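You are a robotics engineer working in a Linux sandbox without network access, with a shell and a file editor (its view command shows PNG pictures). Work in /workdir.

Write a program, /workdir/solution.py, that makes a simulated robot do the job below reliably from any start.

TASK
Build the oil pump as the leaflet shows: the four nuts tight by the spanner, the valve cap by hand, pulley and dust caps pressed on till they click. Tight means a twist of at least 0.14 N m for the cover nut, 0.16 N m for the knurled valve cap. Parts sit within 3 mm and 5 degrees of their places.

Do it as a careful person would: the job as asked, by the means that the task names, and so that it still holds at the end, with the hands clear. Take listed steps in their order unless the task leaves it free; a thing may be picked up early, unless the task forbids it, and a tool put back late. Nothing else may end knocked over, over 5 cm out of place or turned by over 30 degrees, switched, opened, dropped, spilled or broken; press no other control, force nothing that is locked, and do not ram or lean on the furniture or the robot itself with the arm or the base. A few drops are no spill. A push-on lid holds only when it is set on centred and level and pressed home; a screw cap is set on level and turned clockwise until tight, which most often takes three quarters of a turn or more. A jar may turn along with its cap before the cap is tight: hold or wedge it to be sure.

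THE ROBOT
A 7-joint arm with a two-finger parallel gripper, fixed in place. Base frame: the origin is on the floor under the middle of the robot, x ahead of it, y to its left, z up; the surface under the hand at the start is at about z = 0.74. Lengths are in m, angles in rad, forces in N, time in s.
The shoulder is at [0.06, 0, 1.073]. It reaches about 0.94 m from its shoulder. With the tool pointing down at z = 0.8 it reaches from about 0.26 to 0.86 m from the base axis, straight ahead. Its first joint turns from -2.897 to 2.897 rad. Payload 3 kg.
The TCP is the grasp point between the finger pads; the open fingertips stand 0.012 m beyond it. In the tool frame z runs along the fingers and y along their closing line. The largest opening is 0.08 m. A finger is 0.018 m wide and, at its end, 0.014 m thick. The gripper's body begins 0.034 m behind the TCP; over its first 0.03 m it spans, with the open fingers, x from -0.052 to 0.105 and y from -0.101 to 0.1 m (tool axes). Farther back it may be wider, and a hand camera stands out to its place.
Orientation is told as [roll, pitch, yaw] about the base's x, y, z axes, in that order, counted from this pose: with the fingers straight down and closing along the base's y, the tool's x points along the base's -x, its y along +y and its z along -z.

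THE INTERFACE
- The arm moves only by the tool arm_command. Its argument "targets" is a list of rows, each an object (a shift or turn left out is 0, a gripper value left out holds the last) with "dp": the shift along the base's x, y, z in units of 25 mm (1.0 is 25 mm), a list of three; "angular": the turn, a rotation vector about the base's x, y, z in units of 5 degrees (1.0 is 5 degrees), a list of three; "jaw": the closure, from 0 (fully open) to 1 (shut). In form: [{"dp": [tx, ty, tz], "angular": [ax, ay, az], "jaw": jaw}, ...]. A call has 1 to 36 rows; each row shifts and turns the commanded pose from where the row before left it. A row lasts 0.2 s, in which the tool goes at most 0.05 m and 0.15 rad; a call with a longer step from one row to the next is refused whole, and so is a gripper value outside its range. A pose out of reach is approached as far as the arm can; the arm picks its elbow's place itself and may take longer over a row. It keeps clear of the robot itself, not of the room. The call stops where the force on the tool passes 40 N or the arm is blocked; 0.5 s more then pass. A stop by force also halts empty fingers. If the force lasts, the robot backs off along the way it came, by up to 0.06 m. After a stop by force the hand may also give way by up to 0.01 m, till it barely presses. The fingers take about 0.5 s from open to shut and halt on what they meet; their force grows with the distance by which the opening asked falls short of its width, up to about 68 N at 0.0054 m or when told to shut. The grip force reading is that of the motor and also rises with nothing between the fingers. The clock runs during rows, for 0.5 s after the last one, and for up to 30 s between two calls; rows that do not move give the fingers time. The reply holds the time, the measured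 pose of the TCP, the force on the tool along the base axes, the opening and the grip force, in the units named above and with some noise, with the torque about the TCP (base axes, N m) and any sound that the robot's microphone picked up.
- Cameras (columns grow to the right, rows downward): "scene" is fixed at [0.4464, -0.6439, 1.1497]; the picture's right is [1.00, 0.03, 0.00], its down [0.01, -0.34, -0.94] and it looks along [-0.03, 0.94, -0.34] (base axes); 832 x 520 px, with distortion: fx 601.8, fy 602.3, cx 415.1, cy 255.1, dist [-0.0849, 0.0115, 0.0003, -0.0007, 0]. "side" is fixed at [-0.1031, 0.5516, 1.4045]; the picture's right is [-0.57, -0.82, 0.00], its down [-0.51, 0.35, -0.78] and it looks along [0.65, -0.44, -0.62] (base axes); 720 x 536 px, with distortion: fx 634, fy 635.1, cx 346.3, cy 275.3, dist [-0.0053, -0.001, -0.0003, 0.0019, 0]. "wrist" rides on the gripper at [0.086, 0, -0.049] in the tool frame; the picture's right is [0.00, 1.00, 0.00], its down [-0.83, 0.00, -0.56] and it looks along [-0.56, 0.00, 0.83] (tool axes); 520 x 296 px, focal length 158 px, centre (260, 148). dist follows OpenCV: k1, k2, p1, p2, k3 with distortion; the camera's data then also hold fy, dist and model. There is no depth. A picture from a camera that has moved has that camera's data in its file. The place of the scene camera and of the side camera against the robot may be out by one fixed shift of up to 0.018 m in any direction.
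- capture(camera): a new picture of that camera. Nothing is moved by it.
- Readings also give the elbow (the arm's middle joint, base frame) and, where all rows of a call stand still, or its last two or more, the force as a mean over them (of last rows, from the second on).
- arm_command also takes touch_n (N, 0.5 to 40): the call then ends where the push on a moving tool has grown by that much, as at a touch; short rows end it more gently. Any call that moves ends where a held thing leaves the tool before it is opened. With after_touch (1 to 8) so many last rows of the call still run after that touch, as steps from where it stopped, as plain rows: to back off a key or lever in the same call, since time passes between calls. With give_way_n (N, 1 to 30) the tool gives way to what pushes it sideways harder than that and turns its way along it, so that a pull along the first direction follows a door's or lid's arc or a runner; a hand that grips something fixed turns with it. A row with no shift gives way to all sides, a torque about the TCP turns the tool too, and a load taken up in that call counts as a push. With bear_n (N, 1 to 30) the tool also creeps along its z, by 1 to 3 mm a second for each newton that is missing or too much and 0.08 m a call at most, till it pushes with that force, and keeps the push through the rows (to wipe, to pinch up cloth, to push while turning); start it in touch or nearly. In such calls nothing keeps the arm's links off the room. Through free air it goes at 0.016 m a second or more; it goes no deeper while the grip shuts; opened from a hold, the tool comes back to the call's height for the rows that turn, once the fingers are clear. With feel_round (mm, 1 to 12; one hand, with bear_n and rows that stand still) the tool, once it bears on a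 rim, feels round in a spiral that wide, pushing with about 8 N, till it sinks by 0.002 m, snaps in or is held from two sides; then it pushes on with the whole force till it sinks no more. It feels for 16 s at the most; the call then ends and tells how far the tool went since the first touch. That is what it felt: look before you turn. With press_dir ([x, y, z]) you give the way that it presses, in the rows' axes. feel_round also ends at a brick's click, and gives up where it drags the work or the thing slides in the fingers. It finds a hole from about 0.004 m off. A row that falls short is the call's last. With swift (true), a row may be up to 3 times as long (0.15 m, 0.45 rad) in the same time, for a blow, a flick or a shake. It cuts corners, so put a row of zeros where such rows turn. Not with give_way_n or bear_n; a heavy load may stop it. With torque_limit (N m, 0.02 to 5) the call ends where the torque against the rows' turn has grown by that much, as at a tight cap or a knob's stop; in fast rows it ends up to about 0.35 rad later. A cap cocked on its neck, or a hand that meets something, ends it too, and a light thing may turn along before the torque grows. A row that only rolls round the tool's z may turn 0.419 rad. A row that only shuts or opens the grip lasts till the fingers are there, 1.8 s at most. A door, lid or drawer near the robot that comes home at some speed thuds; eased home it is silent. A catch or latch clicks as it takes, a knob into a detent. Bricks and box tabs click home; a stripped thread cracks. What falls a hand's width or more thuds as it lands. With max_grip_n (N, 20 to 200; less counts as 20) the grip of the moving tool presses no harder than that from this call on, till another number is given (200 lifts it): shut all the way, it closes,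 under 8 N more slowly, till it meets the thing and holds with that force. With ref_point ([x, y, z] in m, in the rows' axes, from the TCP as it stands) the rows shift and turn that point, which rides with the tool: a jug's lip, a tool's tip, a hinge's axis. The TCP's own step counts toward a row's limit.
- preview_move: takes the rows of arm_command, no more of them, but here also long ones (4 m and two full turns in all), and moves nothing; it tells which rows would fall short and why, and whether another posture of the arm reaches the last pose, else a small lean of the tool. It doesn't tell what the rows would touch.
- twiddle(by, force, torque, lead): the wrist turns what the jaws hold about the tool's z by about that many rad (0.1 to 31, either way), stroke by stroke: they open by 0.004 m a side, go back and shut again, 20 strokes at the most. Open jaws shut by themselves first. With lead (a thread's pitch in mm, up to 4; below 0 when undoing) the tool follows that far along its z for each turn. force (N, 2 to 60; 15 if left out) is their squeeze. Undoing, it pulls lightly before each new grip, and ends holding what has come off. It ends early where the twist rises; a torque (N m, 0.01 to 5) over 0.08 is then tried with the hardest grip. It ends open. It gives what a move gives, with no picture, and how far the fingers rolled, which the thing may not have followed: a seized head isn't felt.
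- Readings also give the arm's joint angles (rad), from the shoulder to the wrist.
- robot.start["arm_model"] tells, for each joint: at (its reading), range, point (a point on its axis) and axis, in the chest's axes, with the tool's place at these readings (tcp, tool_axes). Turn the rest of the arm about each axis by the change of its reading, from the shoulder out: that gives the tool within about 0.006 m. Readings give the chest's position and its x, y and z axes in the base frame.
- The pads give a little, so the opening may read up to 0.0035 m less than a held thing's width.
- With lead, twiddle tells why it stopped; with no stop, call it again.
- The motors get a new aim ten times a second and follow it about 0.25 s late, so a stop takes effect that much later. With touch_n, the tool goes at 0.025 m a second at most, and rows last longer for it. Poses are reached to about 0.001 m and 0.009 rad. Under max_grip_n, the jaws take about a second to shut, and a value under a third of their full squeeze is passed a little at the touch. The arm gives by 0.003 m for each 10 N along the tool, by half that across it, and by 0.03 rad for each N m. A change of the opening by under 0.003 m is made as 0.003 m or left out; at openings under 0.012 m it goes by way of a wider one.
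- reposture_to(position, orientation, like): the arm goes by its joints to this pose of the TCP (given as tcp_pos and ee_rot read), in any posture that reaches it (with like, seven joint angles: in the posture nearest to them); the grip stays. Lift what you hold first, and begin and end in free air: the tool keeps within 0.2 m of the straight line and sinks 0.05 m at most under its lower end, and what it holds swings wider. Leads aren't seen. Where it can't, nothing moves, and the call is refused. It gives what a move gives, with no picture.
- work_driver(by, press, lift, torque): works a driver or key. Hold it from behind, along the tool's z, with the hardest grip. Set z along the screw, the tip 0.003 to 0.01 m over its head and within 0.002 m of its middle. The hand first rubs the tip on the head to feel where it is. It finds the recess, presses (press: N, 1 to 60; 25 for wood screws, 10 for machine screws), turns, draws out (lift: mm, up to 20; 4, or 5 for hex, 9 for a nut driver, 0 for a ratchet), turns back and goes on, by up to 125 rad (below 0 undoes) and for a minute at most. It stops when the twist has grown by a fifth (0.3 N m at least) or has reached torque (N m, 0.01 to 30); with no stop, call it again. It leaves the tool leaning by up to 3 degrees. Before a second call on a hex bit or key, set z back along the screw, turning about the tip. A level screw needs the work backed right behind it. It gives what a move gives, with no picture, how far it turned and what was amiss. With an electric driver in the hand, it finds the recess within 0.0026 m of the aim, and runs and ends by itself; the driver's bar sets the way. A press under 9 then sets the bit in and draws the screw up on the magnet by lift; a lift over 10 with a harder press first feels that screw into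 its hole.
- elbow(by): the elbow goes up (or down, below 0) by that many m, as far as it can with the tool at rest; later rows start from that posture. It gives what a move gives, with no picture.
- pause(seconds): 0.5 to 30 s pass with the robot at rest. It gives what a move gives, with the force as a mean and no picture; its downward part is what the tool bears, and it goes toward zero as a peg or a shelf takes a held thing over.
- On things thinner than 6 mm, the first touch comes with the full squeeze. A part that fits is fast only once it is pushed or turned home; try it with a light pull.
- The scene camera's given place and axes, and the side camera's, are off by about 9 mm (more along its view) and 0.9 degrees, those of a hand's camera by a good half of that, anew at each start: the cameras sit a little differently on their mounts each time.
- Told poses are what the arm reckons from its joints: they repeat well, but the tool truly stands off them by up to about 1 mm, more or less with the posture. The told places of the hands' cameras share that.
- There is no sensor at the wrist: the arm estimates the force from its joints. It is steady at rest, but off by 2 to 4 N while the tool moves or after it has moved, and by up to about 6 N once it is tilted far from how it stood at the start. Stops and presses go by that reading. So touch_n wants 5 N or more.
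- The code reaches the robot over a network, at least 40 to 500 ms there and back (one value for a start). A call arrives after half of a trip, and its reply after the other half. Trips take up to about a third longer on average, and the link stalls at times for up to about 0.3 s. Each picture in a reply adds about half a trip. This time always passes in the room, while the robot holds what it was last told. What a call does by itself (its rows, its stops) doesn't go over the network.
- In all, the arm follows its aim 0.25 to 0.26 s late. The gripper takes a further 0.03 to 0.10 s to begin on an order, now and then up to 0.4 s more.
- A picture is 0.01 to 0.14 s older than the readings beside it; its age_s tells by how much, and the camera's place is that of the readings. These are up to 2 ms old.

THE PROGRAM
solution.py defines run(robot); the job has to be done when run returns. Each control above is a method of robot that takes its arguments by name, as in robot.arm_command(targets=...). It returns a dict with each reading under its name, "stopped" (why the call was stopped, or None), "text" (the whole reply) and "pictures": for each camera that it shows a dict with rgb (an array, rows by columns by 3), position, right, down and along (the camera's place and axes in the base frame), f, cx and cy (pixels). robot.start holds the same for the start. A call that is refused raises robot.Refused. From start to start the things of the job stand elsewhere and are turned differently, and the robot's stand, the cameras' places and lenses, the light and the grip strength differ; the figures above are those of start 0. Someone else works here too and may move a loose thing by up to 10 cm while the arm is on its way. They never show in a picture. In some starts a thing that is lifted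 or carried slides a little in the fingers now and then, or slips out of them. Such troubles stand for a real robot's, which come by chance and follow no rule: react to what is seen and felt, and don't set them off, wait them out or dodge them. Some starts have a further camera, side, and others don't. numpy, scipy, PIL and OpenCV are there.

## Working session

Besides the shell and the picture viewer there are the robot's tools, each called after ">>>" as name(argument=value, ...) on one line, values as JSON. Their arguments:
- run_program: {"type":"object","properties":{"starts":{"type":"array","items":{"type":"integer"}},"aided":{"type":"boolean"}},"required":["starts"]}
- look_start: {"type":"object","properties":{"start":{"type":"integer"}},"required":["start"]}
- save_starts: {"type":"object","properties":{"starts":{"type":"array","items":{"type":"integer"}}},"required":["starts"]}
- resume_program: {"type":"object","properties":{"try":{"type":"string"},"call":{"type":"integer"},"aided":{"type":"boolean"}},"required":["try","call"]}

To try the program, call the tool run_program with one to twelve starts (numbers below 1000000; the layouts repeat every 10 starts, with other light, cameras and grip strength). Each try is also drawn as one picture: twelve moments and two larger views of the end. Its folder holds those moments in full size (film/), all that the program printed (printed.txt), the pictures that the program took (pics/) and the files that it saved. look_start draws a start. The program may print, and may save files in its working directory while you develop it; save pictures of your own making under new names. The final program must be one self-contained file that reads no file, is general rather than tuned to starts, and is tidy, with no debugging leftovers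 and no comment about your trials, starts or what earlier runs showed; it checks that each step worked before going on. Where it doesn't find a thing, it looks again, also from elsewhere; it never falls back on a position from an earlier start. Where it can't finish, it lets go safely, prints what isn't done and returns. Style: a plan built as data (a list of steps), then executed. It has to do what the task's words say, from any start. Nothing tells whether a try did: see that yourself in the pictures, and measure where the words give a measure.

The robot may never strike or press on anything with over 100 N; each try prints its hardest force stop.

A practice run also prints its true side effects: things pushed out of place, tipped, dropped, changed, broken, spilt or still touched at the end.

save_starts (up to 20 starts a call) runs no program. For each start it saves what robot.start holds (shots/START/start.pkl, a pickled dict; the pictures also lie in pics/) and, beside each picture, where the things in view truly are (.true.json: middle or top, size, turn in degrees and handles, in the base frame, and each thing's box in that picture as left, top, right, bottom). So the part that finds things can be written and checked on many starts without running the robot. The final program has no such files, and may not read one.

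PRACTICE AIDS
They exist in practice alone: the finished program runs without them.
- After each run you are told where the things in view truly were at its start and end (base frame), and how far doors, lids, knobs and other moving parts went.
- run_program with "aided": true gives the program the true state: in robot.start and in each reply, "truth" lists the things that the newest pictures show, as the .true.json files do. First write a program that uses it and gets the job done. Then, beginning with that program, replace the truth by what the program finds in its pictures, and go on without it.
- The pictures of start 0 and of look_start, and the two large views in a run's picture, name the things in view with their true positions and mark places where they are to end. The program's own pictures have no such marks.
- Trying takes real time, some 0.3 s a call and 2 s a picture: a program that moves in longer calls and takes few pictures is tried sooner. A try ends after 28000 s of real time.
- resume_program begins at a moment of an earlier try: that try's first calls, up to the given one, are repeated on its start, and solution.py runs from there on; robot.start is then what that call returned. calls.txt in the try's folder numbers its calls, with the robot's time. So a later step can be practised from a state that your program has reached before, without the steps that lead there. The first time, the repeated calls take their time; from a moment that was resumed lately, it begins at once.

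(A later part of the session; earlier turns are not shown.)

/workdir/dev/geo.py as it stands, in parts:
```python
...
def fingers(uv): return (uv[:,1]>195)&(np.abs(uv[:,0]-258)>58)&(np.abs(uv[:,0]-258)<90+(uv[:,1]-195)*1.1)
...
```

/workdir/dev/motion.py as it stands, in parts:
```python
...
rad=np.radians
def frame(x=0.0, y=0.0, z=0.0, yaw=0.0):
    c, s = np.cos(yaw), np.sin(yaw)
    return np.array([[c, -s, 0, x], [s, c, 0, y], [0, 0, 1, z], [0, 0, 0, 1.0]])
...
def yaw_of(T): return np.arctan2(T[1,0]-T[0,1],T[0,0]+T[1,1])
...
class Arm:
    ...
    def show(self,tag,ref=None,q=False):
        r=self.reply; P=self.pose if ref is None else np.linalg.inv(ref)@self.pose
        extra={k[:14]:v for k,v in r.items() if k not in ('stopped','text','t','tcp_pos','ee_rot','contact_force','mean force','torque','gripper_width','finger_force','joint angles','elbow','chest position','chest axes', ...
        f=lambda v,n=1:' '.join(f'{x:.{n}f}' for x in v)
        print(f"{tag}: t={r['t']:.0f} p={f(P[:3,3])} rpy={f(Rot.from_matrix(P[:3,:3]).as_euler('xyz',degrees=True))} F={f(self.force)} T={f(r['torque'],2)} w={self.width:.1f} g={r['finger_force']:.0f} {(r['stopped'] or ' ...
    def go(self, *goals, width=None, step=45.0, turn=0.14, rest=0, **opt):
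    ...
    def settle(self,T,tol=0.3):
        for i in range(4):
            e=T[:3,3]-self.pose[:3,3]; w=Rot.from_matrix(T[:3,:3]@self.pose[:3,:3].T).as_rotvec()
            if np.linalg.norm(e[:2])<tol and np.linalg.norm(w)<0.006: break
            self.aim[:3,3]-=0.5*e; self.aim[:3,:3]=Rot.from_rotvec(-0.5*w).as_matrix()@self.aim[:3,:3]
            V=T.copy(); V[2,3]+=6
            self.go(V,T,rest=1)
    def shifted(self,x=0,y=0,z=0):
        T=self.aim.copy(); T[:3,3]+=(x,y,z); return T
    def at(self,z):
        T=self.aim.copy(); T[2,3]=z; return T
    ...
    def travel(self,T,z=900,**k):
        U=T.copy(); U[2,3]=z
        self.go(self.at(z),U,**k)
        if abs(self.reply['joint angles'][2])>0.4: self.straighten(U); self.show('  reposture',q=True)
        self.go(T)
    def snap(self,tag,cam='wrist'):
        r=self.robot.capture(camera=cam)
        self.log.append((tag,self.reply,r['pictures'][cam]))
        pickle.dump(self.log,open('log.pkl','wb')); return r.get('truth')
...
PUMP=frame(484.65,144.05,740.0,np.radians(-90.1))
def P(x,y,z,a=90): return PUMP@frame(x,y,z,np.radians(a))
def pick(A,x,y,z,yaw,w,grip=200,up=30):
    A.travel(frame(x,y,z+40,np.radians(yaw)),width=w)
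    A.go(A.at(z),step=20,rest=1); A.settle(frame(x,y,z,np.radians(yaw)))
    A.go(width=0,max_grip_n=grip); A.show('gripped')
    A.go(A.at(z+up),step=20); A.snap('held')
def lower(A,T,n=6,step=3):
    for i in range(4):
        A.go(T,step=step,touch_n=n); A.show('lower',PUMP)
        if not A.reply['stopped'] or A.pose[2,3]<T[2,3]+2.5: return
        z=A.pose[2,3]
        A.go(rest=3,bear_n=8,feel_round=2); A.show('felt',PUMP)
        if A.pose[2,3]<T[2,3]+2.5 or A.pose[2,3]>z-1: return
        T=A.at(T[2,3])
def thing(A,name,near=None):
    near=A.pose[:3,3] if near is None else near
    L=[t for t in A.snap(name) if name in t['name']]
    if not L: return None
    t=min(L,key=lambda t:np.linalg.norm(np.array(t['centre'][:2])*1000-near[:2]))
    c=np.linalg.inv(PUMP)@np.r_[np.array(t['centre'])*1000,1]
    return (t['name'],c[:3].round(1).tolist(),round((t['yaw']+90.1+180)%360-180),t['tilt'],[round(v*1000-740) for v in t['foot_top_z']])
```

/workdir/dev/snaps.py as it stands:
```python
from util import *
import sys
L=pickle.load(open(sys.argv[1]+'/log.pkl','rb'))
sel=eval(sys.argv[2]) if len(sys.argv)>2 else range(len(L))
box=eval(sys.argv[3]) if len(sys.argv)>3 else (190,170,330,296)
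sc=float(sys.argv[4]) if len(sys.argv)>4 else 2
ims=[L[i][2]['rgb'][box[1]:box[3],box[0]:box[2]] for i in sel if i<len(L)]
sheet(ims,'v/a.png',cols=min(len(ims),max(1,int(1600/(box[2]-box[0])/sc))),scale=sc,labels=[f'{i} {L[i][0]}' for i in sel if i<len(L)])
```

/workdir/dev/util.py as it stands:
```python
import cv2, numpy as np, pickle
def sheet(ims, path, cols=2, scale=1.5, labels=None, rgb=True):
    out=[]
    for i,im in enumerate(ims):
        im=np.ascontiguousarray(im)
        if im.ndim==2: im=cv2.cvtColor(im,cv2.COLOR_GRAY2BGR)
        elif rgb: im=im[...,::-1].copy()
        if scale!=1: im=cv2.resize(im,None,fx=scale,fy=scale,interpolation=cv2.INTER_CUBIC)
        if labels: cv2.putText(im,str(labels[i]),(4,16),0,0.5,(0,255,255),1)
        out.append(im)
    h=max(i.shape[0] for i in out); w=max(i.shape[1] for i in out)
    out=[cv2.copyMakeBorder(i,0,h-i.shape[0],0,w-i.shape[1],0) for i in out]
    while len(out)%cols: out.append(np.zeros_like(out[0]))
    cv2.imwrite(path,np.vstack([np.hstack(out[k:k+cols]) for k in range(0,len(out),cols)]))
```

>>> resume_program(try="018_start0", call=271, aided=true)

```text
start 0: the program ran to its end; ended at 468 s after 25 calls; force stops 0; side effects: pump spanner is still touched; picture: runs/020_start0/film.png
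truly, at the start (base frame, m): bronze bush middle [0.61, 0.187, 0.749], turned 179.0 degrees; dowel pin middle [0.356, -0.103, 0.765], turned -85.0 degrees; bronze bush middle [0.646, 0.154, 0.749], turned -109.0 degrees; dowel pin middle [0.361, -0.155, 0.765], turned -85.0 degrees; shaft seal middle [0.582, -0.002, 0.745], turned -87.0 degrees; gear chamber middle [0.353, 0.446, 0.764], turned -96.0 degrees; copper gasket middle [0.452, 0.436, 0.767], turned -96.0 degrees; pump cover middle [0.557, 0.426, 0.764], turned -96.0 degrees; long-shaft gear middle [0.404, 0.104, 0.779], turned -151.0 degrees; short-shaft gear middle [0.325, 0.126, 0.763], turned 132.0 degrees; valve piston middle [0.359, 0.238, 0.748], turned -173.0 degrees; valve spring middle [0.51, -0.141, 0.765], turned -85.0 degrees; cover nut middle [0.406, -0.099, 0.759], turned -85.0 degrees; cover nut middle [0.411, -0.15, 0.759], turned -85.0 degrees; cover nut middle [0.462, 0.058, 0.755], turned 43.0 degrees; cover nut middle [0.46, -0.146, 0.759], turned -85.0 degrees
truly, at the end (base frame, m): shaft seal middle [0.582, -0.002, 0.745], turned -87.0 degrees; gear chamber middle [0.485, 0.145, 0.79], turned -90.0 degrees; copper gasket middle [0.485, 0.145, 0.801], turned -90.0 degrees; pump cover middle [0.485, 0.145, 0.812], turned -90.0 degrees; long-shaft gear middle [0.485, 0.159, 0.806], turned -150.0 degrees; valve piston middle [0.359, 0.238, 0.748], turned -173.0 degrees; valve spring middle [0.51, -0.141, 0.765], turned -85.0 degrees; cover nut middle [0.406, -0.098, 0.759], turned -85.0 degrees; cover nut middle [0.504, 0.102, 0.819], turned -27.0 degrees; cover nut middle [0.462, 0.058, 0.755], turned 43.0 degrees; cover nut middle [0.461, -0.145, 0.759], turned -85.0 degrees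; knurled valve cap middle [0.561, -0.141, 0.762], turned -85.0 degrees; drive pulley middle [0.491, 0.322, 0.762], turned -96.0 degrees; dust cap middle [0.646, 0.01, 0.747], turned 29.0 degrees; dust cap middle [0.613, -0.132, 0.761], turned -85.0 degrees; spanner middle [0.592, 0.1, 0.822], turned 176.0 degrees
before 0 12 ([-19.3, -0.25, 0.0], -0.1)
   in ([-14.14, 0.02, 0.28], -0.1) [ 0.1 -0.6 -1.3] 71
before 3 10 ([-19.11, -0.48, 0.55], -0.2)
   in ([-13.8, 0.6, 0.6], -0.1) [ 0.3  1.6 -1.6] 71
before 6 10 ([-18.74, -0.58, -0.4], -0.3)
   in ([-13.45, 0.38, -0.42], -0.1) [-0.8 -0.2  0.3] 71
before -3 10 ([-18.49, -0.31, -0.16], -0.2)
   in ([-14.69, 0.17, 0.26], -0.2) [-0.5  0.3 -1.6] 71
before -6 10 ([-18.74, -0.48, -0.61], -0.1)
   in ([-13.95, 0.32, 0.09], -0.1) [ 0.9  0.2 -2. ] 71
before 10 10 ([-18.55, -0.67, -0.68], -0.4)
   in ([-13.26, 0.42, 0.08], -0.1) [-1.1 -0.1  0.1] 71
before -10 10 ([-18.35, 0.06, -0.04], 0.1)
   in ([-13.25, -0.35, 0.09], -0.3) [ 1.1  0.7 -1.1] 71
before 0 25 ([-18.89, 0.04, -0.22], -0.0)
   in ([-13.44, 0.43, 0.37], -0.2) [ 3.2 -0.8 -0.9] 63
```

```bash
cd /workdir && cat > dev/exp.py <<'EOF'
def run(robot):
    A=Arm(robot)
    G=88; L=150.85-G
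    H=frame(0,0,0,rad(-15))@frame(-L,-2.45,0)
    A.go(A.aim@frame(-10,0,0),step=5)
    C=P(42,-19,86,150)
    S=lambda b=0,y=0: C@frame(-b,y,0)@H
    def J():
        T=np.linalg.inv(A.pose@np.linalg.inv(H))@C; return T[:3,3].round(2).tolist(),float(np.degrees(yaw_of(T)).round(1)),A.force.round(1).tolist(),bool(A.reply['stopped'])
    A.travel(S(24)); A.settle(S(24))
    A.go(S(-8),step=1,touch_n=6); print('throat',J()); A.snap('th')
    for b in (0,4,8,10,12,14):
        for s in (1,-1):
            A.go(S(b),step=3,rest=1)
            A.go(S(b,s*8),step=0.6,touch_n=6); print(b,s,J())
        A.go(S(b),step=3)
EOF
cat dev/motion.py dev/exp.py > solution.py
```

```text
(no output)
```

>>> resume_program(try="018_start0", call=271)

```text
start 0: the program ran to its end; ended at 500 s after 39 calls; force stops 0; side effects: pump spanner is still touched; picture: runs/021_start0/film.png
truly, at the start (base frame, m): bronze bush middle [0.61, 0.187, 0.749], turned 179.0 degrees; dowel pin middle [0.356, -0.103, 0.765], turned -85.0 degrees; bronze bush middle [0.646, 0.154, 0.749], turned -109.0 degrees; dowel pin middle [0.361, -0.155, 0.765], turned -85.0 degrees; shaft seal middle [0.582, -0.002, 0.745], turned -87.0 degrees; gear chamber middle [0.353, 0.446, 0.764], turned -96.0 degrees; copper gasket middle [0.452, 0.436, 0.767], turned -96.0 degrees; pump cover middle [0.557, 0.426, 0.764], turned -96.0 degrees; long-shaft gear middle [0.404, 0.104, 0.779], turned -151.0 degrees; short-shaft gear middle [0.325, 0.126, 0.763], turned 132.0 degrees; valve piston middle [0.359, 0.238, 0.748], turned -173.0 degrees; valve spring middle [0.51, -0.141, 0.765], turned -85.0 degrees; cover nut middle [0.406, -0.099, 0.759], turned -85.0 degrees; cover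 nut middle [0.411, -0.15, 0.759], turned -85.0 degrees; cover nut middle [0.462, 0.058, 0.755], turned 43.0 degrees; cover nut middle [0.46, -0.146, 0.759], turned -85.0 degrees
truly, at the end (base frame, m): shaft seal middle [0.582, -0.002, 0.745], turned -87.0 degrees; gear chamber middle [0.485, 0.145, 0.79], turned -90.0 degrees; copper gasket middle [0.485, 0.145, 0.801], turned -90.0 degrees; pump cover middle [0.485, 0.145, 0.812], turned -90.0 degrees; long-shaft gear middle [0.485, 0.159, 0.806], turned -150.0 degrees; valve piston middle [0.359, 0.238, 0.748], turned -173.0 degrees; valve spring middle [0.51, -0.141, 0.765], turned -85.0 degrees; cover nut middle [0.406, -0.098, 0.759], turned -85.0 degrees; cover nut middle [0.504, 0.102, 0.819], turned -18.0 degrees; cover nut middle [0.462, 0.058, 0.755], turned 43.0 degrees; cover nut middle [0.461, -0.145, 0.759], turned -85.0 degrees; knurled valve cap middle [0.561, -0.141, 0.762], turned -85.0 degrees; drive pulley middle [0.491, 0.322, 0.762], turned -96.0 degrees; dust cap middle [0.646, 0.01, 0.747], turned 29.0 degrees; dust cap middle [0.613, -0.132, 0.761], turned -85.0 degrees; spanner middle [0.408, 0.036, 0.82], turned 45.0 degrees
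throat ([-3.19, -0.38, 0.5], -0.2, [-2.3, -1.5, -0.6], True)
0 1 ([-0.37, -2.68, -0.73], 0.3, [-0.5, -1.0, -0.3], True)
0 -1 ([-0.06, 2.75, 0.38], -0.4, [-2.5, 0.6, 0.1], True)
4 1 ([3.95, -3.24, 0.0], 0.6, [0.0, -2.1, -0.1], True)
4 -1 ([4.07, 3.1, -0.09], -0.4, [-0.6, 0.7, -1.1], True)
8 1 ([7.35, -3.08, -0.4], 0.4, [1.1, -1.4, 1.0], True)
8 -1 ([8.01, 3.42, 0.6], -0.7, [-1.8, 0.2, -0.8], True)
10 1 ([9.3, -3.44, -0.1], 0.5, [1.7, -1.9, -0.9], True)
10 -1 ([9.77, 2.56, -0.09], -0.3, [-2.5, -0.3, -1.9], True)
12 1 ([11.88, -3.88, -0.45], 0.5, [0.7, -1.3, -0.9], True)
12 -1 ([12.0, 3.42, -0.38], -0.4, [-3.2, 0.9, 0.3], True)
14 1 ([14.17, -8.3, 0.01], 0.2, [-2.0, -3.6, -0.4], False)
14 -1 ([13.82, 8.37, -0.14], 0.1, [-2.8, -3.2, 0.1], False)
```

```bash
cd /workdir && cat > dev/exp.py <<'EOF'
def run(robot):
    A=Arm(robot)
    G=88; L=150.85-G
    H=frame(0,0,0,rad(-15))@frame(-L,-2.45,0)
    S=lambda z,d,b=0,y=0: P(42,19,z,d)@frame(-b,y,0)@H
    N=lambda: thing(A,'nut',P(42,19,0)[:3,3])
    def J(d):
        T=np.linalg.inv(P(42,19,86,d))@A.pose@np.linalg.inv(H); return T[:3,3].round(2).tolist(),float(np.degrees(yaw_of(T)).round(1))
    d=282
    A.go(S(86,d,19,0),S(100,d,19),step=5)
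    for b,y in ((2,0.1),(2,0.5),(2,-0.3),(6,0.1),(10,0.1),(12,0.1)):
        A.go(S(100,d,b,y),step=5); A.settle(S(98,d,b,y)); print('before',J(d))
        A.go(S(87,d,b,y),step=1,touch_n=5); print('   down',J(d),A.force,N()[2],A.reply['stopped'] is not None)
        A.go(S(100,d,b,y),step=5)
EOF
cat dev/motion.py dev/exp.py > solution.py
```

```text
(no output)
```

>>> resume_program(try="018_start0", call=271, aided=true)

```text
start 0: the program ran to its end; ended at 480 s after 43 calls; force stops 0; side effects: pump spanner is still touched; picture: runs/022_start0/film.png
truly, at the start (base frame, m): bronze bush middle [0.61, 0.187, 0.749], turned 179.0 degrees; dowel pin middle [0.356, -0.103, 0.765], turned -85.0 degrees; bronze bush middle [0.646, 0.154, 0.749], turned -109.0 degrees; dowel pin middle [0.361, -0.155, 0.765], turned -85.0 degrees; shaft seal middle [0.582, -0.002, 0.745], turned -87.0 degrees; gear chamber middle [0.353, 0.446, 0.764], turned -96.0 degrees; copper gasket middle [0.452, 0.436, 0.767], turned -96.0 degrees; pump cover middle [0.557, 0.426, 0.764], turned -96.0 degrees; long-shaft gear middle [0.404, 0.104, 0.779], turned -151.0 degrees; short-shaft gear middle [0.325, 0.126, 0.763], turned 132.0 degrees; valve piston middle [0.359, 0.238, 0.748], turned -173.0 degrees; valve spring middle [0.51, -0.141, 0.765], turned -85.0 degrees; cover nut middle [0.406, -0.099, 0.759], turned -85.0 degrees; cover nut middle [0.411, -0.15, 0.759], turned -85.0 degrees; cover nut middle [0.462, 0.058, 0.755], turned 43.0 degrees; cover nut middle [0.46, -0.146, 0.759], turned -85.0 degrees
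truly, at the end (base frame, m): shaft seal middle [0.582, -0.002, 0.745], turned -87.0 degrees; gear chamber middle [0.485, 0.145, 0.79], turned -90.0 degrees; copper gasket middle [0.485, 0.145, 0.801], turned -90.0 degrees; pump cover middle [0.485, 0.145, 0.812], turned -90.0 degrees; long-shaft gear middle [0.485, 0.159, 0.806], turned -150.0 degrees; valve piston middle [0.359, 0.238, 0.748], turned -173.0 degrees; valve spring middle [0.51, -0.141, 0.765], turned -85.0 degrees; cover nut middle [0.406, -0.098, 0.759], turned -85.0 degrees; cover nut middle [0.504, 0.102, 0.819], turned -18.0 degrees; cover nut middle [0.462, 0.058, 0.755], turned 43.0 degrees; cover nut middle [0.461, -0.145, 0.759], turned -85.0 degrees; knurled valve cap middle [0.561, -0.141, 0.762], turned -85.0 degrees; drive pulley middle [0.491, 0.322, 0.762], turned -96.0 degrees; dust cap middle [0.646, 0.01, 0.747], turned 29.0 degrees; dust cap middle [0.613, -0.132, 0.761], turned -85.0 degrees; spanner middle [0.59, 0.102, 0.832], turned 177.0 degrees
before ([-2.23, 0.24, 11.6], -0.1)
   down ([-2.62, 0.32, 0.2], -0.1) [-0.9  0.6 -0.8] 72 False
before ([-2.07, 0.51, 11.6], -0.1)
   down ([-1.76, 0.55, 0.5], -0.1) [-0.9  0.  -0.9] 72 False
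before ([-1.95, -0.34, 11.3], -0.1)
   down ([-2.18, -0.49, 2.7], -0.1) [-1.8 -0.6  0.1] 72 True
before ([-6.14, 0.14, 11.3], -0.1)
   down ([-6.35, -0.39, 1.41], -0.1) [-1.5  0.5  2.7] 72 False
before ([-9.69, 0.24, 11.8], 0.4)
   down ([-9.78, 0.26, 0.8], 0.4) [-1.1  0.6 -0.5] 72 False
before ([-11.96, 0.14, 10.9], -0.1)
   down ([-11.96, 0.14, 0.73], -0.1) [-0.6 -1.   0.8] 72 False
```

```bash
cd /workdir && python3 dev/snaps.py runs/022_start0 "range(6)" "(230,240,290,296)" 4.4
```

```text
(no output)
```

View /workdir/v/a.png

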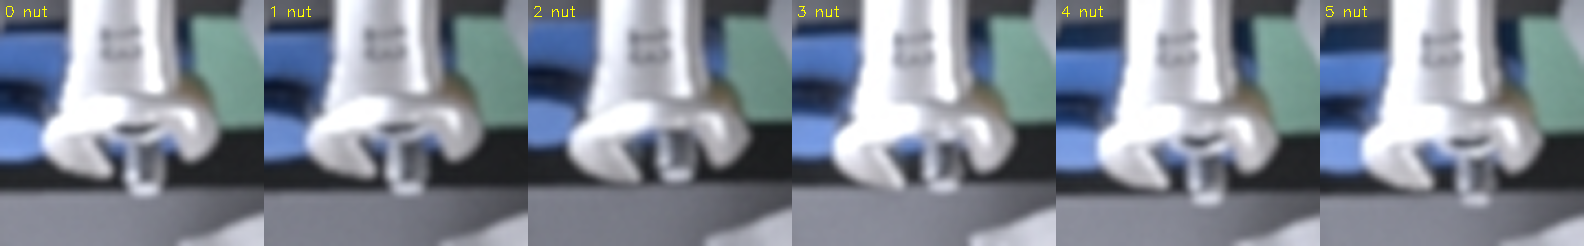

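```bash
cd /workdir && cat > dev/exp.py <<'EOF'
def run(robot):
    A=Arm(robot)
    G=88; L=150.85-G
    H=frame(0,0,0,rad(-15))@frame(-L,-2.45,0)
    A.go(A.aim@frame(-10,0,0),step=5)
    C=P(42,19,86,282)
    S=lambda b=0,y=0: C@frame(-b,y,0)@H
    def J():
        T=np.linalg.inv(A.pose@np.linalg.inv(H))@C; return T[:3,3].round(2).tolist(),float(np.degrees(yaw_of(T)).round(1)),A.force.round(1).tolist(),bool(A.reply['stopped'])
    for y in (0,1,2,3,4.5,6,8,10,-1,-2,-3,-4.5,-6,-8,-10):
        A.go(A.aim@frame(-4,0,0),S(24,y),S(20,y),step=4,rest=1)
        A.go(S(4,y),step=0.8,touch_n=5); print(y,J(),thing(A,'nut',C[:3,3])[2])
    A.go(A.at(900))
    a=rad(4.45)
    A.travel(frame(417.64+G*np.cos(a),-237.65+G*np.sin(a),774,a)); A.go(width=30,rest=2)
    for (x,y,d) in ((42,-19,45),(42,19,42),(42,19,162)):
        A.travel(P(x,y,88 if y<0 else 92,d))
        for f in (20,40,200):
            A.go(width=0,max_grip_n=f); A.go(rest=3); A.show(f'grip {x} {y}',PUMP)
        A.go(width=24,rest=2)
EOF
cat dev/motion.py dev/exp.py > solution.py
```

```text
(no output)
```

>>> resume_program(try="018_start0", call=271, aided=true)

```text
start 0: the program ran to its end; ended at 542 s after 77 calls; force stops 0; side effects: none; picture: runs/023_start0/film.png
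truly, at the start (base frame, m): bronze bush middle [0.61, 0.187, 0.749], turned 179.0 degrees; dowel pin middle [0.356, -0.103, 0.765], turned -85.0 degrees; bronze bush middle [0.646, 0.154, 0.749], turned -109.0 degrees; dowel pin middle [0.361, -0.155, 0.765], turned -85.0 degrees; shaft seal middle [0.582, -0.002, 0.745], turned -87.0 degrees; gear chamber middle [0.353, 0.446, 0.764], turned -96.0 degrees; copper gasket middle [0.452, 0.436, 0.767], turned -96.0 degrees; pump cover middle [0.557, 0.426, 0.764], turned -96.0 degrees; long-shaft gear middle [0.404, 0.104, 0.779], turned -151.0 degrees; short-shaft gear middle [0.325, 0.126, 0.763], turned 132.0 degrees; valve piston middle [0.359, 0.238, 0.748], turned -173.0 degrees; valve spring middle [0.51, -0.141, 0.765], turned -85.0 degrees; cover nut middle [0.406, -0.099, 0.759], turned -85.0 degrees; cover nut middle [0.411, -0.15, 0.759], turned -85.0 degrees; cover nut middle [0.462, 0.058, 0.755], turned 43.0 degrees; cover nut middle [0.46, -0.146, 0.759], turned -85.0 degrees
truly, at the end (base frame, m): shaft seal middle [0.582, -0.002, 0.745], turned -87.0 degrees; gear chamber middle [0.485, 0.145, 0.79], turned -91.0 degrees; copper gasket middle [0.485, 0.145, 0.801], turned -91.0 degrees; pump cover middle [0.486, 0.145, 0.812], turned -90.0 degrees; long-shaft gear middle [0.485, 0.16, 0.806], turned -150.0 degrees; valve piston middle [0.359, 0.238, 0.748], turned -173.0 degrees; valve spring middle [0.51, -0.141, 0.765], turned -85.0 degrees; cover nut middle [0.406, -0.098, 0.759], turned -85.0 degrees; cover nut middle [0.504, 0.102, 0.819], turned -18.0 degrees; cover nut middle [0.462, 0.058, 0.755], turned 43.0 degrees; cover nut middle [0.461, -0.145, 0.759], turned -85.0 degrees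; knurled valve cap middle [0.561, -0.141, 0.762], turned -85.0 degrees; drive pulley middle [0.491, 0.322, 0.762], turned -96.0 degrees; dust cap middle [0.646, 0.01, 0.747], turned 29.0 degrees; dust cap middle [0.613, -0.132, 0.761], turned -85.0 degrees; parts board middle [0.487, -0.163, 0.753], turned -85.0 degrees
0 ([14.22, -0.06, 0.55], 0.0, [1.2, -1.1, -0.8], True) 72
1 ([14.35, -0.9, 0.9], 0.3, [-0.3, 1.9, -1.6], True) 72
2 ([15.32, -2.14, 0.31], 0.3, [0.7, -0.2, -0.5], True) 72
3 ([15.88, -2.91, 0.31], 0.4, [0.3, 0.4, -1.7], True) 72
4.5 ([16.58, -4.48, 0.47], 0.4, [-0.2, 0.6, -1.4], True) 72
6 ([18.1, -7.0, 0.37], 0.3, [-0.8, 0.0, -0.9], True) 72
8 ([17.31, -8.88, 0.4], 0.3, [-0.8, -1.1, -0.9], True) 72
10 ([16.44, -11.15, 0.09], 0.3, [-0.4, -0.1, -1.1], True) 72
-1 ([14.39, -0.21, 0.42], 0.3, [1.2, 0.0, -0.9], True) 72
-2 ([14.53, -0.04, 0.22], 0.3, [0.2, 0.1, -1.6], True) 72
-3 ([14.71, 0.33, 0.52], 0.3, [-0.1, -0.1, -0.5], True) 72
-4.5 ([15.64, 2.39, -0.27], 0.3, [0.0, -0.7, -0.3], True) 72
-6 ([16.29, 3.58, 0.03], 0.3, [0.4, 0.9, -0.2], True) 72
-8 ([17.06, 4.85, 0.43], 0.3, [0.2, -0.9, 0.9], True) 72
-10 ([17.57, 7.81, 0.04], 0.3, [0.6, -0.1, 0.2], True) 72
grip 42 -19: t=509 p=43.2 -17.7 87.7 rpy=0.1 -0.3 44.9 F=3.9 6.5 0.8 T=-0.15 -0.39 0.23 w=7.1 g=58   
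grip 42 -19: t=512 p=43.2 -17.7 87.7 rpy=0.1 -0.3 44.9 F=3.9 6.5 0.8 T=-0.09 -0.38 0.24 w=7.1 g=58   
grip 42 -19: t=514 p=43.2 -17.7 87.7 rpy=0.1 -0.3 44.9 F=4.0 6.5 0.8 T=-0.08 -0.36 0.25 w=7.1 g=59   
grip 42 19: t=520 p=43.4 20.4 92.3 rpy=0.2 -0.3 42.1 F=2.8 6.1 0.3 T=-0.16 -0.20 0.12 w=12.2 g=20   
grip 42 19: t=523 p=43.4 20.5 92.3 rpy=0.2 -0.1 41.7 F=3.0 6.5 0.3 T=-0.15 -0.23 0.12 w=12.0 g=37   
grip 42 19: t=526 p=43.4 20.5 92.3 rpy=0.1 0.0 41.8 F=3.0 6.7 0.3 T=-0.17 -0.26 0.08 w=11.7 g=68   
grip 42 19: t=535 p=44.8 18.1 91.6 rpy=-0.1 0.1 161.6 F=-1.4 0.1 0.7 T=-0.10 -0.26 0.04 w=12.4 g=19   
grip 42 19: t=538 p=44.8 18.1 91.6 rpy=-0.1 0.1 161.7 F=-1.5 0.1 0.7 T=-0.09 -0.28 0.04 w=12.2 g=36   
grip 42 19: t=541 p=44.8 18.1 91.6 rpy=-0.1 0.1 161.7 F=-1.6 0.2 0.7 T=-0.11 -0.24 0.05 w=11.7 g=68
```

```bash
cd /workdir && cat > dev/exp.py <<'EOF'
def run(robot):
    A=Arm(robot)
    G=88; L=150.85-G
    H=frame(0,0,0,rad(-15))@frame(-L,-2.45,0)
    A.go(A.aim@frame(-10,0,0),step=5)
    C=P(42,19,86,282)
    S=lambda b=0,y=0,a=0: C@frame(-b,y,0,rad(a))@H
    TL=lambda x,y,a: C@frame(x,y,0,rad(a))@frame(-10.4,-6.75)@H
    def J():
        T=np.linalg.inv(C)@A.pose@np.linalg.inv(H); return T[:3,3].round(2).tolist(),float(np.degrees(yaw_of(T)).round(1)),A.force.round(1).tolist(),A.reply['torque'][2],bool(A.reply['stopped']),thing(A,'nut',C[:3,3])[2]
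    A.go(TL(-12,8.2,-18),step=5); A.settle(TL(-12,8.2,-18)); print(J())
    for T in (TL(-2,8.2,-18),TL(-2,5.3,-18),TL(-2,5.3,-12),TL(-2,5.3,-6),TL(-2,5.3,0),TL(1,5.5,0),S(5,-0.3),S(1,0)):
        A.go(T,step=1.5,turn=0.03,rest=2); print(J())
        if np.linalg.norm(A.force)>15: return
EOF
cat dev/motion.py dev/exp.py > solution.py
```

```text
(no output)
```

>>> resume_program(try="018_start0", call=271, aided=true)

```text
start 0: the program ran to its end; ended at 447 s after 21 calls; force stops 0; side effects: pump spanner is still touched; picture: runs/024_start0/film.png
truly, at the start (base frame, m): bronze bush middle [0.61, 0.187, 0.749], turned 179.0 degrees; dowel pin middle [0.356, -0.103, 0.765], turned -85.0 degrees; bronze bush middle [0.646, 0.154, 0.749], turned -109.0 degrees; dowel pin middle [0.361, -0.155, 0.765], turned -85.0 degrees; shaft seal middle [0.582, -0.002, 0.745], turned -87.0 degrees; gear chamber middle [0.353, 0.446, 0.764], turned -96.0 degrees; copper gasket middle [0.452, 0.436, 0.767], turned -96.0 degrees; pump cover middle [0.557, 0.426, 0.764], turned -96.0 degrees; long-shaft gear middle [0.404, 0.104, 0.779], turned -151.0 degrees; short-shaft gear middle [0.325, 0.126, 0.763], turned 132.0 degrees; valve piston middle [0.359, 0.238, 0.748], turned -173.0 degrees; valve spring middle [0.51, -0.141, 0.765], turned -85.0 degrees; cover nut middle [0.406, -0.099, 0.759], turned -85.0 degrees; cover nut middle [0.411, -0.15, 0.759], turned -85.0 degrees; cover nut middle [0.462, 0.058, 0.755], turned 43.0 degrees; cover nut middle [0.46, -0.146, 0.759], turned -85.0 degrees
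truly, at the end (base frame, m): shaft seal middle [0.582, -0.002, 0.745], turned -87.0 degrees; gear chamber middle [0.485, 0.145, 0.79], turned -90.0 degrees; copper gasket middle [0.485, 0.145, 0.801], turned -90.0 degrees; pump cover middle [0.485, 0.145, 0.812], turned -90.0 degrees; long-shaft gear middle [0.485, 0.159, 0.806], turned -150.0 degrees; valve piston middle [0.359, 0.238, 0.748], turned -173.0 degrees; valve spring middle [0.51, -0.141, 0.765], turned -85.0 degrees; cover nut middle [0.406, -0.098, 0.759], turned -85.0 degrees; cover nut middle [0.504, 0.102, 0.819], turned -17.0 degrees; cover nut middle [0.462, 0.058, 0.755], turned 43.0 degrees; cover nut middle [0.461, -0.145, 0.759], turned -85.0 degrees; knurled valve cap middle [0.561, -0.141, 0.762], turned -85.0 degrees; drive pulley middle [0.491, 0.322, 0.762], turned -96.0 degrees; dust cap middle [0.646, 0.01, 0.747], turned 29.0 degrees; dust cap middle [0.613, -0.132, 0.761], turned -85.0 degrees; spanner middle [0.58, 0.1, 0.82], turned 178.0 degrees
([-23.89, 4.81, 0.19], -17.9, [-0.7, -1.1, 0.6], 0.09, False, 72)
([-13.57, 5.29, -0.01], -17.9, [-0.3, 0.7, -0.4], 0.05, False, 72)
([-13.83, 3.6, -0.3], -17.6, [-0.7, -2.0, -0.3], 0.24, False, 72)
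([-13.76, 2.34, -0.38], -11.8, [0.2, -3.7, 0.3], 0.16, False, 72)
([-13.64, 0.84, -0.27], -5.5, [2.4, -5.6, -0.9], 0.34, False, 73)
([-12.43, -0.17, -0.39], 0.4, [0.0, -4.6, -1.4], 0.33, False, 73)
([-10.29, -0.18, -0.18], 0.5, [1.4, -5.0, -1.8], 0.39, False, 73)
([-5.42, 0.11, 0.02], 0.2, [2.8, -1.7, -1.8], 0.14, False, 73)
([-1.03, 0.11, 0.04], 0.0, [2.7, -1.3, -1.5], 0.01, False, 73)
```

```bash
cd /workdir
tail -2 runs/024_start0/calls.txt; cat > dev/exp.py <<'EOF'
def run(robot):
    A=Arm(robot)
    G=88; L=150.85-G
    H=frame(0,0,0,rad(-15))@frame(-L,-2.45,0)
    S=lambda d: P(42,19,86,d)@frame(-1,0)@H
    c=P(42,19,0)[:3,3]
    for d in range(278,170,-4):
        A.go(S(d),turn=0.03,rest=3)
        T=np.linalg.inv(P(42,19,86,d))@A.pose@np.linalg.inv(H)
        F=P(0,0,0,d)[:3,:3].T@A.force
        print(d,T[:2,3].round(1),np.degrees(yaw_of(T)).round(1),F.round(1),A.reply['torque'][2],'Tnut %.2f'%(A.reply['torque'][2]+np.cross((A.pose[:3,3]-c)/1000,A.force)[2]),A.width,thing(A,'nut',c)[2]+210,[ (k,v) for k,v in A.reply.items() if 'sound' in k or 'hear' in k])
        if A.reply['stopped']: print(A.reply['text']); break
EOF
cat dev/motion.py dev/exp.py > solution.py
```

```text
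291 446.6 s arm_command
292 446.8 s capture
```

>>> resume_program(try="024_start0", call=291, aided=true)

```text
start 0: the program ran to its end; ended at 503 s after 54 calls; force stops 0; side effects: pump spanner is still touched; picture: runs/025_start0/film.png
truly, at the start (base frame, m): bronze bush middle [0.61, 0.187, 0.749], turned 179.0 degrees; dowel pin middle [0.356, -0.103, 0.765], turned -85.0 degrees; bronze bush middle [0.646, 0.154, 0.749], turned -109.0 degrees; dowel pin middle [0.361, -0.155, 0.765], turned -85.0 degrees; shaft seal middle [0.582, -0.002, 0.745], turned -87.0 degrees; gear chamber middle [0.353, 0.446, 0.764], turned -96.0 degrees; copper gasket middle [0.452, 0.436, 0.767], turned -96.0 degrees; pump cover middle [0.557, 0.426, 0.764], turned -96.0 degrees; long-shaft gear middle [0.404, 0.104, 0.779], turned -151.0 degrees; short-shaft gear middle [0.325, 0.126, 0.763], turned 132.0 degrees; valve piston middle [0.359, 0.238, 0.748], turned -173.0 degrees; valve spring middle [0.51, -0.141, 0.765], turned -85.0 degrees; cover nut middle [0.406, -0.099, 0.759], turned -85.0 degrees; cover nut middle [0.411, -0.15, 0.759], turned -85.0 degrees; cover nut middle [0.462, 0.058, 0.755], turned 43.0 degrees; cover nut middle [0.46, -0.146, 0.759], turned -85.0 degrees
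truly, at the end (base frame, m): shaft seal middle [0.582, -0.002, 0.745], turned -87.0 degrees; gear chamber middle [0.485, 0.145, 0.79], turned -90.0 degrees; copper gasket middle [0.485, 0.145, 0.801], turned -90.0 degrees; pump cover middle [0.486, 0.145, 0.812], turned -90.0 degrees; long-shaft gear middle [0.485, 0.16, 0.806], turned -150.0 degrees; valve piston middle [0.359, 0.238, 0.748], turned -173.0 degrees; valve spring middle [0.51, -0.141, 0.765], turned -85.0 degrees; cover nut middle [0.406, -0.098, 0.759], turned -85.0 degrees; cover nut middle [0.504, 0.102, 0.819], turned -118.0 degrees; cover nut middle [0.462, 0.058, 0.755], turned 43.0 degrees; cover nut middle [0.461, -0.145, 0.759], turned -85.0 degrees; knurled valve cap middle [0.561, -0.141, 0.762], turned -85.0 degrees; drive pulley middle [0.491, 0.322, 0.762], turned -96.0 degrees; dust cap middle [0.646, 0.01, 0.747], turned 29.0 degrees; dust cap middle [0.613, -0.132, 0.761], turned -85.0 degrees; spanner middle [0.483, 0.029, 0.823], turned 73.0 degrees
278 [-1.1  0. ] -0.1 [ 1.3  0.4 -0.7] -0.08 Tnut -0.12 13.100000000000001 279 []
274 [-1.2  0.1] 0.2 [2.9 0.6 0.1] -0.03 Tnut -0.11 13.100000000000001 276 []
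270 [-1.5  0.2] 0.1 [-0.7 -2.1  0.3] 0.02 Tnut 0.16 13.100000000000001 272 []
266 [-1.4  0.1] 0.1 [-0.6 -0.6 -0.7] 0.13 Tnut 0.18 13.100000000000001 268 []
262 [-1.3 -0.1] 0.1 [-1.8 -1.4 -1.2] 0.14 Tnut 0.26 13.100000000000001 264 []
258 [-1.2 -0. ] -0.0 [-3.2 -2.3 -1.6] 0.14 Tnut 0.33 13.100000000000001 260 []
254 [-1.3 -0.2] 0.0 [-3.1 -2.3 -1.5] 0.11 Tnut 0.30 13.100000000000001 256 []
250 [-1.4 -0. ] 0.4 [-1.9 -2.7 -0. ] 0.19 Tnut 0.38 13.100000000000001 253 []
246 [-1.3 -0.1] 0.3 [-1.5 -2.4 -0. ] 0.12 Tnut 0.29 13.100000000000001 250 []
242 [-1.  -0.4] 0.4 [-2.7 -4.1  0.6] 0.1 Tnut 0.39 13.100000000000001 246 []
238 [-1.1 -0.4] 0.5 [-2.5 -3.6 -0.7] 0.2 Tnut 0.46 13.100000000000001 243 []
234 [-0.9 -0.3] 0.6 [-3.7 -5.2 -2. ] 0.17 Tnut 0.54 13.100000000000001 239 []
230 [-1.2 -0.8] 0.8 [-2.6 -5.2 -2.4] 0.22 Tnut 0.58 13.100000000000001 236 []
226 [-1.1 -1. ] 0.6 [-0.6 -6.4 -1. ] 0.17 Tnut 0.58 12.9 231 []
222 [-1.2 -1.2] 0.7 [-2.2 -6.3  0.4] 0.2 Tnut 0.62 12.9 228 []
218 [-1.2 -1.3] 1.0 [-1.4 -8.  -1.7] 0.29 Tnut 0.80 12.9 224 []
214 [-1.4 -1.2] 0.8 [-1.4 -9.9 -2.7] 0.4 Tnut 1.04 12.9 220 []
210 [-0.9 -1.5] 1.0 [-0.4 -9.2 -1.7] 0.38 Tnut 0.96 12.9 216 []
206 [-1.3 -1.6] 1.3 [-1.1 -9.  -2.6] 0.32 Tnut 0.90 13.100000000000001 213 []
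202 [-1.5 -1.7] 1.0 [-0.9 -9.1 -0.5] 0.37 Tnut 0.96 13.100000000000001 208 []
198 [-1.4 -1.6] 1.3 [-2.  -9.5 -1.6] 0.58 Tnut 1.20 13.100000000000001 205 []
194 [-1.4 -1.7] 1.3 [  0.2 -12.   -2.9] 0.75 Tnut 1.51 13.100000000000001 201 []
190 [-1.4 -1.9] 1.2 [ -2.3 -11.9  -1.7] 0.62 Tnut 1.39 13.100000000000001 197 []
186 [-1.4 -2. ] 1.2 [ -2.  -11.5  -0.8] 0.61 Tnut 1.36 13.100000000000001 193 []
182 [-1.4 -2.1] 1.2 [ -0.4 -12.5  -1.5] 0.54 Tnut 1.33 13.100000000000001 189 []
178 [-1.5 -2.4] 1.6 [ -1.2 -13.3  -1.3] 0.74 Tnut 1.59 13.100000000000001 186 []
174 [-1.5 -2.4] 1.6 [  0.2 -14.7  -3.6] 0.61 Tnut 1.54 13.100000000000001 182 []
```

```bash
cd /workdir
tail -1 runs/023_start0/calls.txt; cat > dev/exp.py <<'EOF'
def run(robot):
    A=Arm(robot)
    V=P(81.8,0,0)[:3,3]
    pick(A,358.9,238,740+21,40,26,grip=40)
    A.travel(P(81.8,0,53+21+6,180)); A.settle(P(81.8,0,53+21+4,180)); A.snap('above')
    lower(A,P(81.8,0,53+21-7.5,180),step=2); A.go(width=20,rest=2); A.go(A.shifted(z=25)); print(thing(A,'piston',V))
    pick(A,510,-141,754+27,5,26,grip=20)
    A.travel(P(81.8,0,53+27+6,180)); A.settle(P(81.8,0,53+27+4,180)); A.snap('above')
    lower(A,P(81.8,0,53+27-13,180),step=2); A.go(width=20,rest=2); A.go(A.shifted(z=25)); print(thing(A,'spring',V))
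    pick(A,560.5,-141.5,754+15,5,42,grip=200)
    A.travel(P(81.8,0,53+15+15,225)); A.settle(P(81.8,0,53+15+12,225)); A.snap('above')
    A.go(A.at(740+50),step=1,touch_n=6); A.show('touch',PUMP); print(thing(A,'valve cap',V))
    A.go(rest=10,bear_n=8); A.show('bear',PUMP); print(thing(A,'valve cap',V))
    A.snap('side','side'); A.snap('scene','scene')
EOF
cat dev/motion.py dev/exp.py > solution.py
```

```text
348 542.0 s arm_command
```

>>> resume_program(try="023_start0", call=348, aided=true)

```text
start 0: the program ran to its end; ended at 616 s after 55 calls; force stops 0; side effects: pump valve cap is still touched; picture: runs/026_start0/film.png
truly, at the start (base frame, m): bronze bush middle [0.61, 0.187, 0.749], turned 179.0 degrees; dowel pin middle [0.356, -0.103, 0.765], turned -85.0 degrees; bronze bush middle [0.646, 0.154, 0.749], turned -109.0 degrees; dowel pin middle [0.361, -0.155, 0.765], turned -85.0 degrees; shaft seal middle [0.582, -0.002, 0.745], turned -87.0 degrees; gear chamber middle [0.353, 0.446, 0.764], turned -96.0 degrees; copper gasket middle [0.452, 0.436, 0.767], turned -96.0 degrees; pump cover middle [0.557, 0.426, 0.764], turned -96.0 degrees; long-shaft gear middle [0.404, 0.104, 0.779], turned -151.0 degrees; short-shaft gear middle [0.325, 0.126, 0.763], turned 132.0 degrees; valve piston middle [0.359, 0.238, 0.748], turned -173.0 degrees; valve spring middle [0.51, -0.141, 0.765], turned -85.0 degrees; cover nut middle [0.406, -0.099, 0.759], turned -85.0 degrees; cover nut middle [0.411, -0.15, 0.759], turned -85.0 degrees; cover nut middle [0.462, 0.058, 0.755], turned 43.0 degrees; cover nut middle [0.46, -0.146, 0.759], turned -85.0 degrees
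truly, at the end (base frame, m): shaft seal middle [0.582, -0.002, 0.745], turned -87.0 degrees; gear chamber middle [0.485, 0.145, 0.79], turned -91.0 degrees; copper gasket middle [0.485, 0.145, 0.801], turned -91.0 degrees; pump cover middle [0.486, 0.145, 0.812], turned -90.0 degrees; long-shaft gear middle [0.485, 0.16, 0.806], turned -150.0 degrees; cover nut middle [0.406, -0.098, 0.759], turned -85.0 degrees; cover nut middle [0.504, 0.102, 0.819], turned -18.0 degrees; cover nut middle [0.462, 0.058, 0.755], turned 43.0 degrees; cover nut middle [0.461, -0.145, 0.759], turned -85.0 degrees; knurled valve cap middle [0.485, 0.062, 0.799], turned 45.0 degrees; drive pulley middle [0.491, 0.322, 0.762], turned -96.0 degrees; dust cap middle [0.646, 0.01, 0.747], turned 29.0 degrees; dust cap middle [0.613, -0.132, 0.761], turned -85.0 degrees; parts board middle [0.487, -0.163, 0.753], turned -85.0 degrees; spanner middle [0.493, -0.234, 0.768], turned 5.0 degrees; leaflet middle [0.803, 0.088, 0.873], turned -82.0 degrees
gripped: t=551 p=358.8 238.0 761.2 rpy=-0.1 -0.3 40.2 F=-1.5 0.6 0.7 T=0.01 -0.23 0.09 w=10.6 g=36   
lower: t=563 p=81.7 -0.0 66.8 rpy=-0.1 -0.3 -179.6 F=-1.6 -0.3 1.2 T=0.18 -0.26 0.20 w=10.6 g=35   
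('valve piston', [82.0, 0.5, 28.0], -33, 0, [20, 36])
gripped: t=575 p=509.9 -141.1 781.5 rpy=-0.1 0.0 4.8 F=-0.6 0.4 0.0 T=0.04 -0.13 -0.01 w=10.8 g=28   
lower: t=585 p=81.9 0.5 66.2 rpy=0.1 -0.2 179.8 F=-0.1 1.5 -0.6 T=-0.19 0.02 0.17 w=10.8 g=28   
('valve spring', [82.0, 0.5, 47.0], 89, 0, [36, 59])
gripped: t=599 p=560.1 -141.6 768.6 rpy=0.0 0.0 5.1 F=-1.5 -0.8 -0.1 T=0.14 -0.19 0.14 w=26.0 g=68   
touch: t=613 p=82.1 0.5 65.4 rpy=0.2 -0.1 -134.9 F=-1.1 -0.9 3.0 T=0.01 -0.24 0.36 w=26.0 g=68 stopped in row 16: touch  
('knurled valve cap', [82.0, 0.5, 59.0], 135, 0, [51, 68])
bear: t=616 p=82.1 0.5 65.4 rpy=0.2 -0.1 -134.9 F=-2.6 -3.5 7.1 T=-0.01 -0.22 0.36 w=26.0 g=68   
('knurled valve cap', [82.0, 0.5, 59.0], 135, 0, [51, 68])
```

```bash
cd /workdir; tail -1 runs/026_start0/calls.txt; python3 dev/snaps.py runs/026_start0 "range(10)" "(200,170,320,290)" 2.6
```

```text
403 616.3 s capture
```

View /workdir/v/a.png

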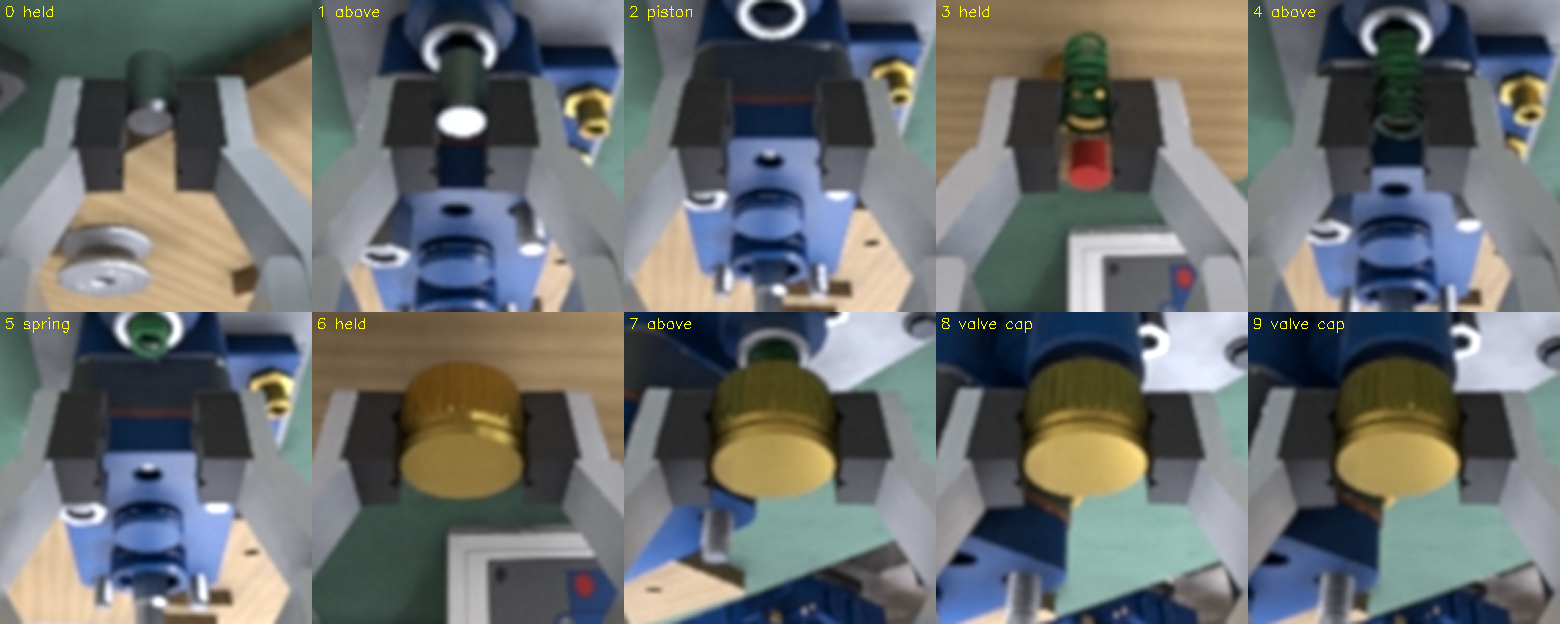

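```bash
cd /workdir && cat > dev/exp.py <<'EOF'
def run(robot):
    A=Arm(robot)
    V=P(81.8,0,0)[:3,3]
    z=65.2
    for s in range(24):
        A.go(P(81.8,0,z-0.25,150),turn=0.12,torque_limit=0.25,rest=2); stop=A.reply['stopped']
        A.show(f'turn{s}',PUMP); t=thing(A,'valve cap',V); print('    ',t)
        if stop: break
        z=t[4][0]+14.5
        A.go(width=33,rest=2); A.go(P(81.8,0,z,210),turn=0.4); A.go(width=0)
    y=np.degrees(yaw_of(np.linalg.inv(PUMP)@A.pose))%360
    A.go(width=33,rest=2); A.go(P(81.8,0,z,210),turn=0.4); A.go(width=0); A.show('regrip',PUMP)
    for d in range(206,165,-4):
        A.go(P(81.8,0,z,d),turn=0.03,rest=3); A.show(f'{d}',PUMP); print('    ',thing(A,'valve cap',V)[2])
    A.go(width=36,rest=2); A.go(A.at(900))
EOF
cat dev/motion.py dev/exp.py > solution.py
```

```text
(no output)
```

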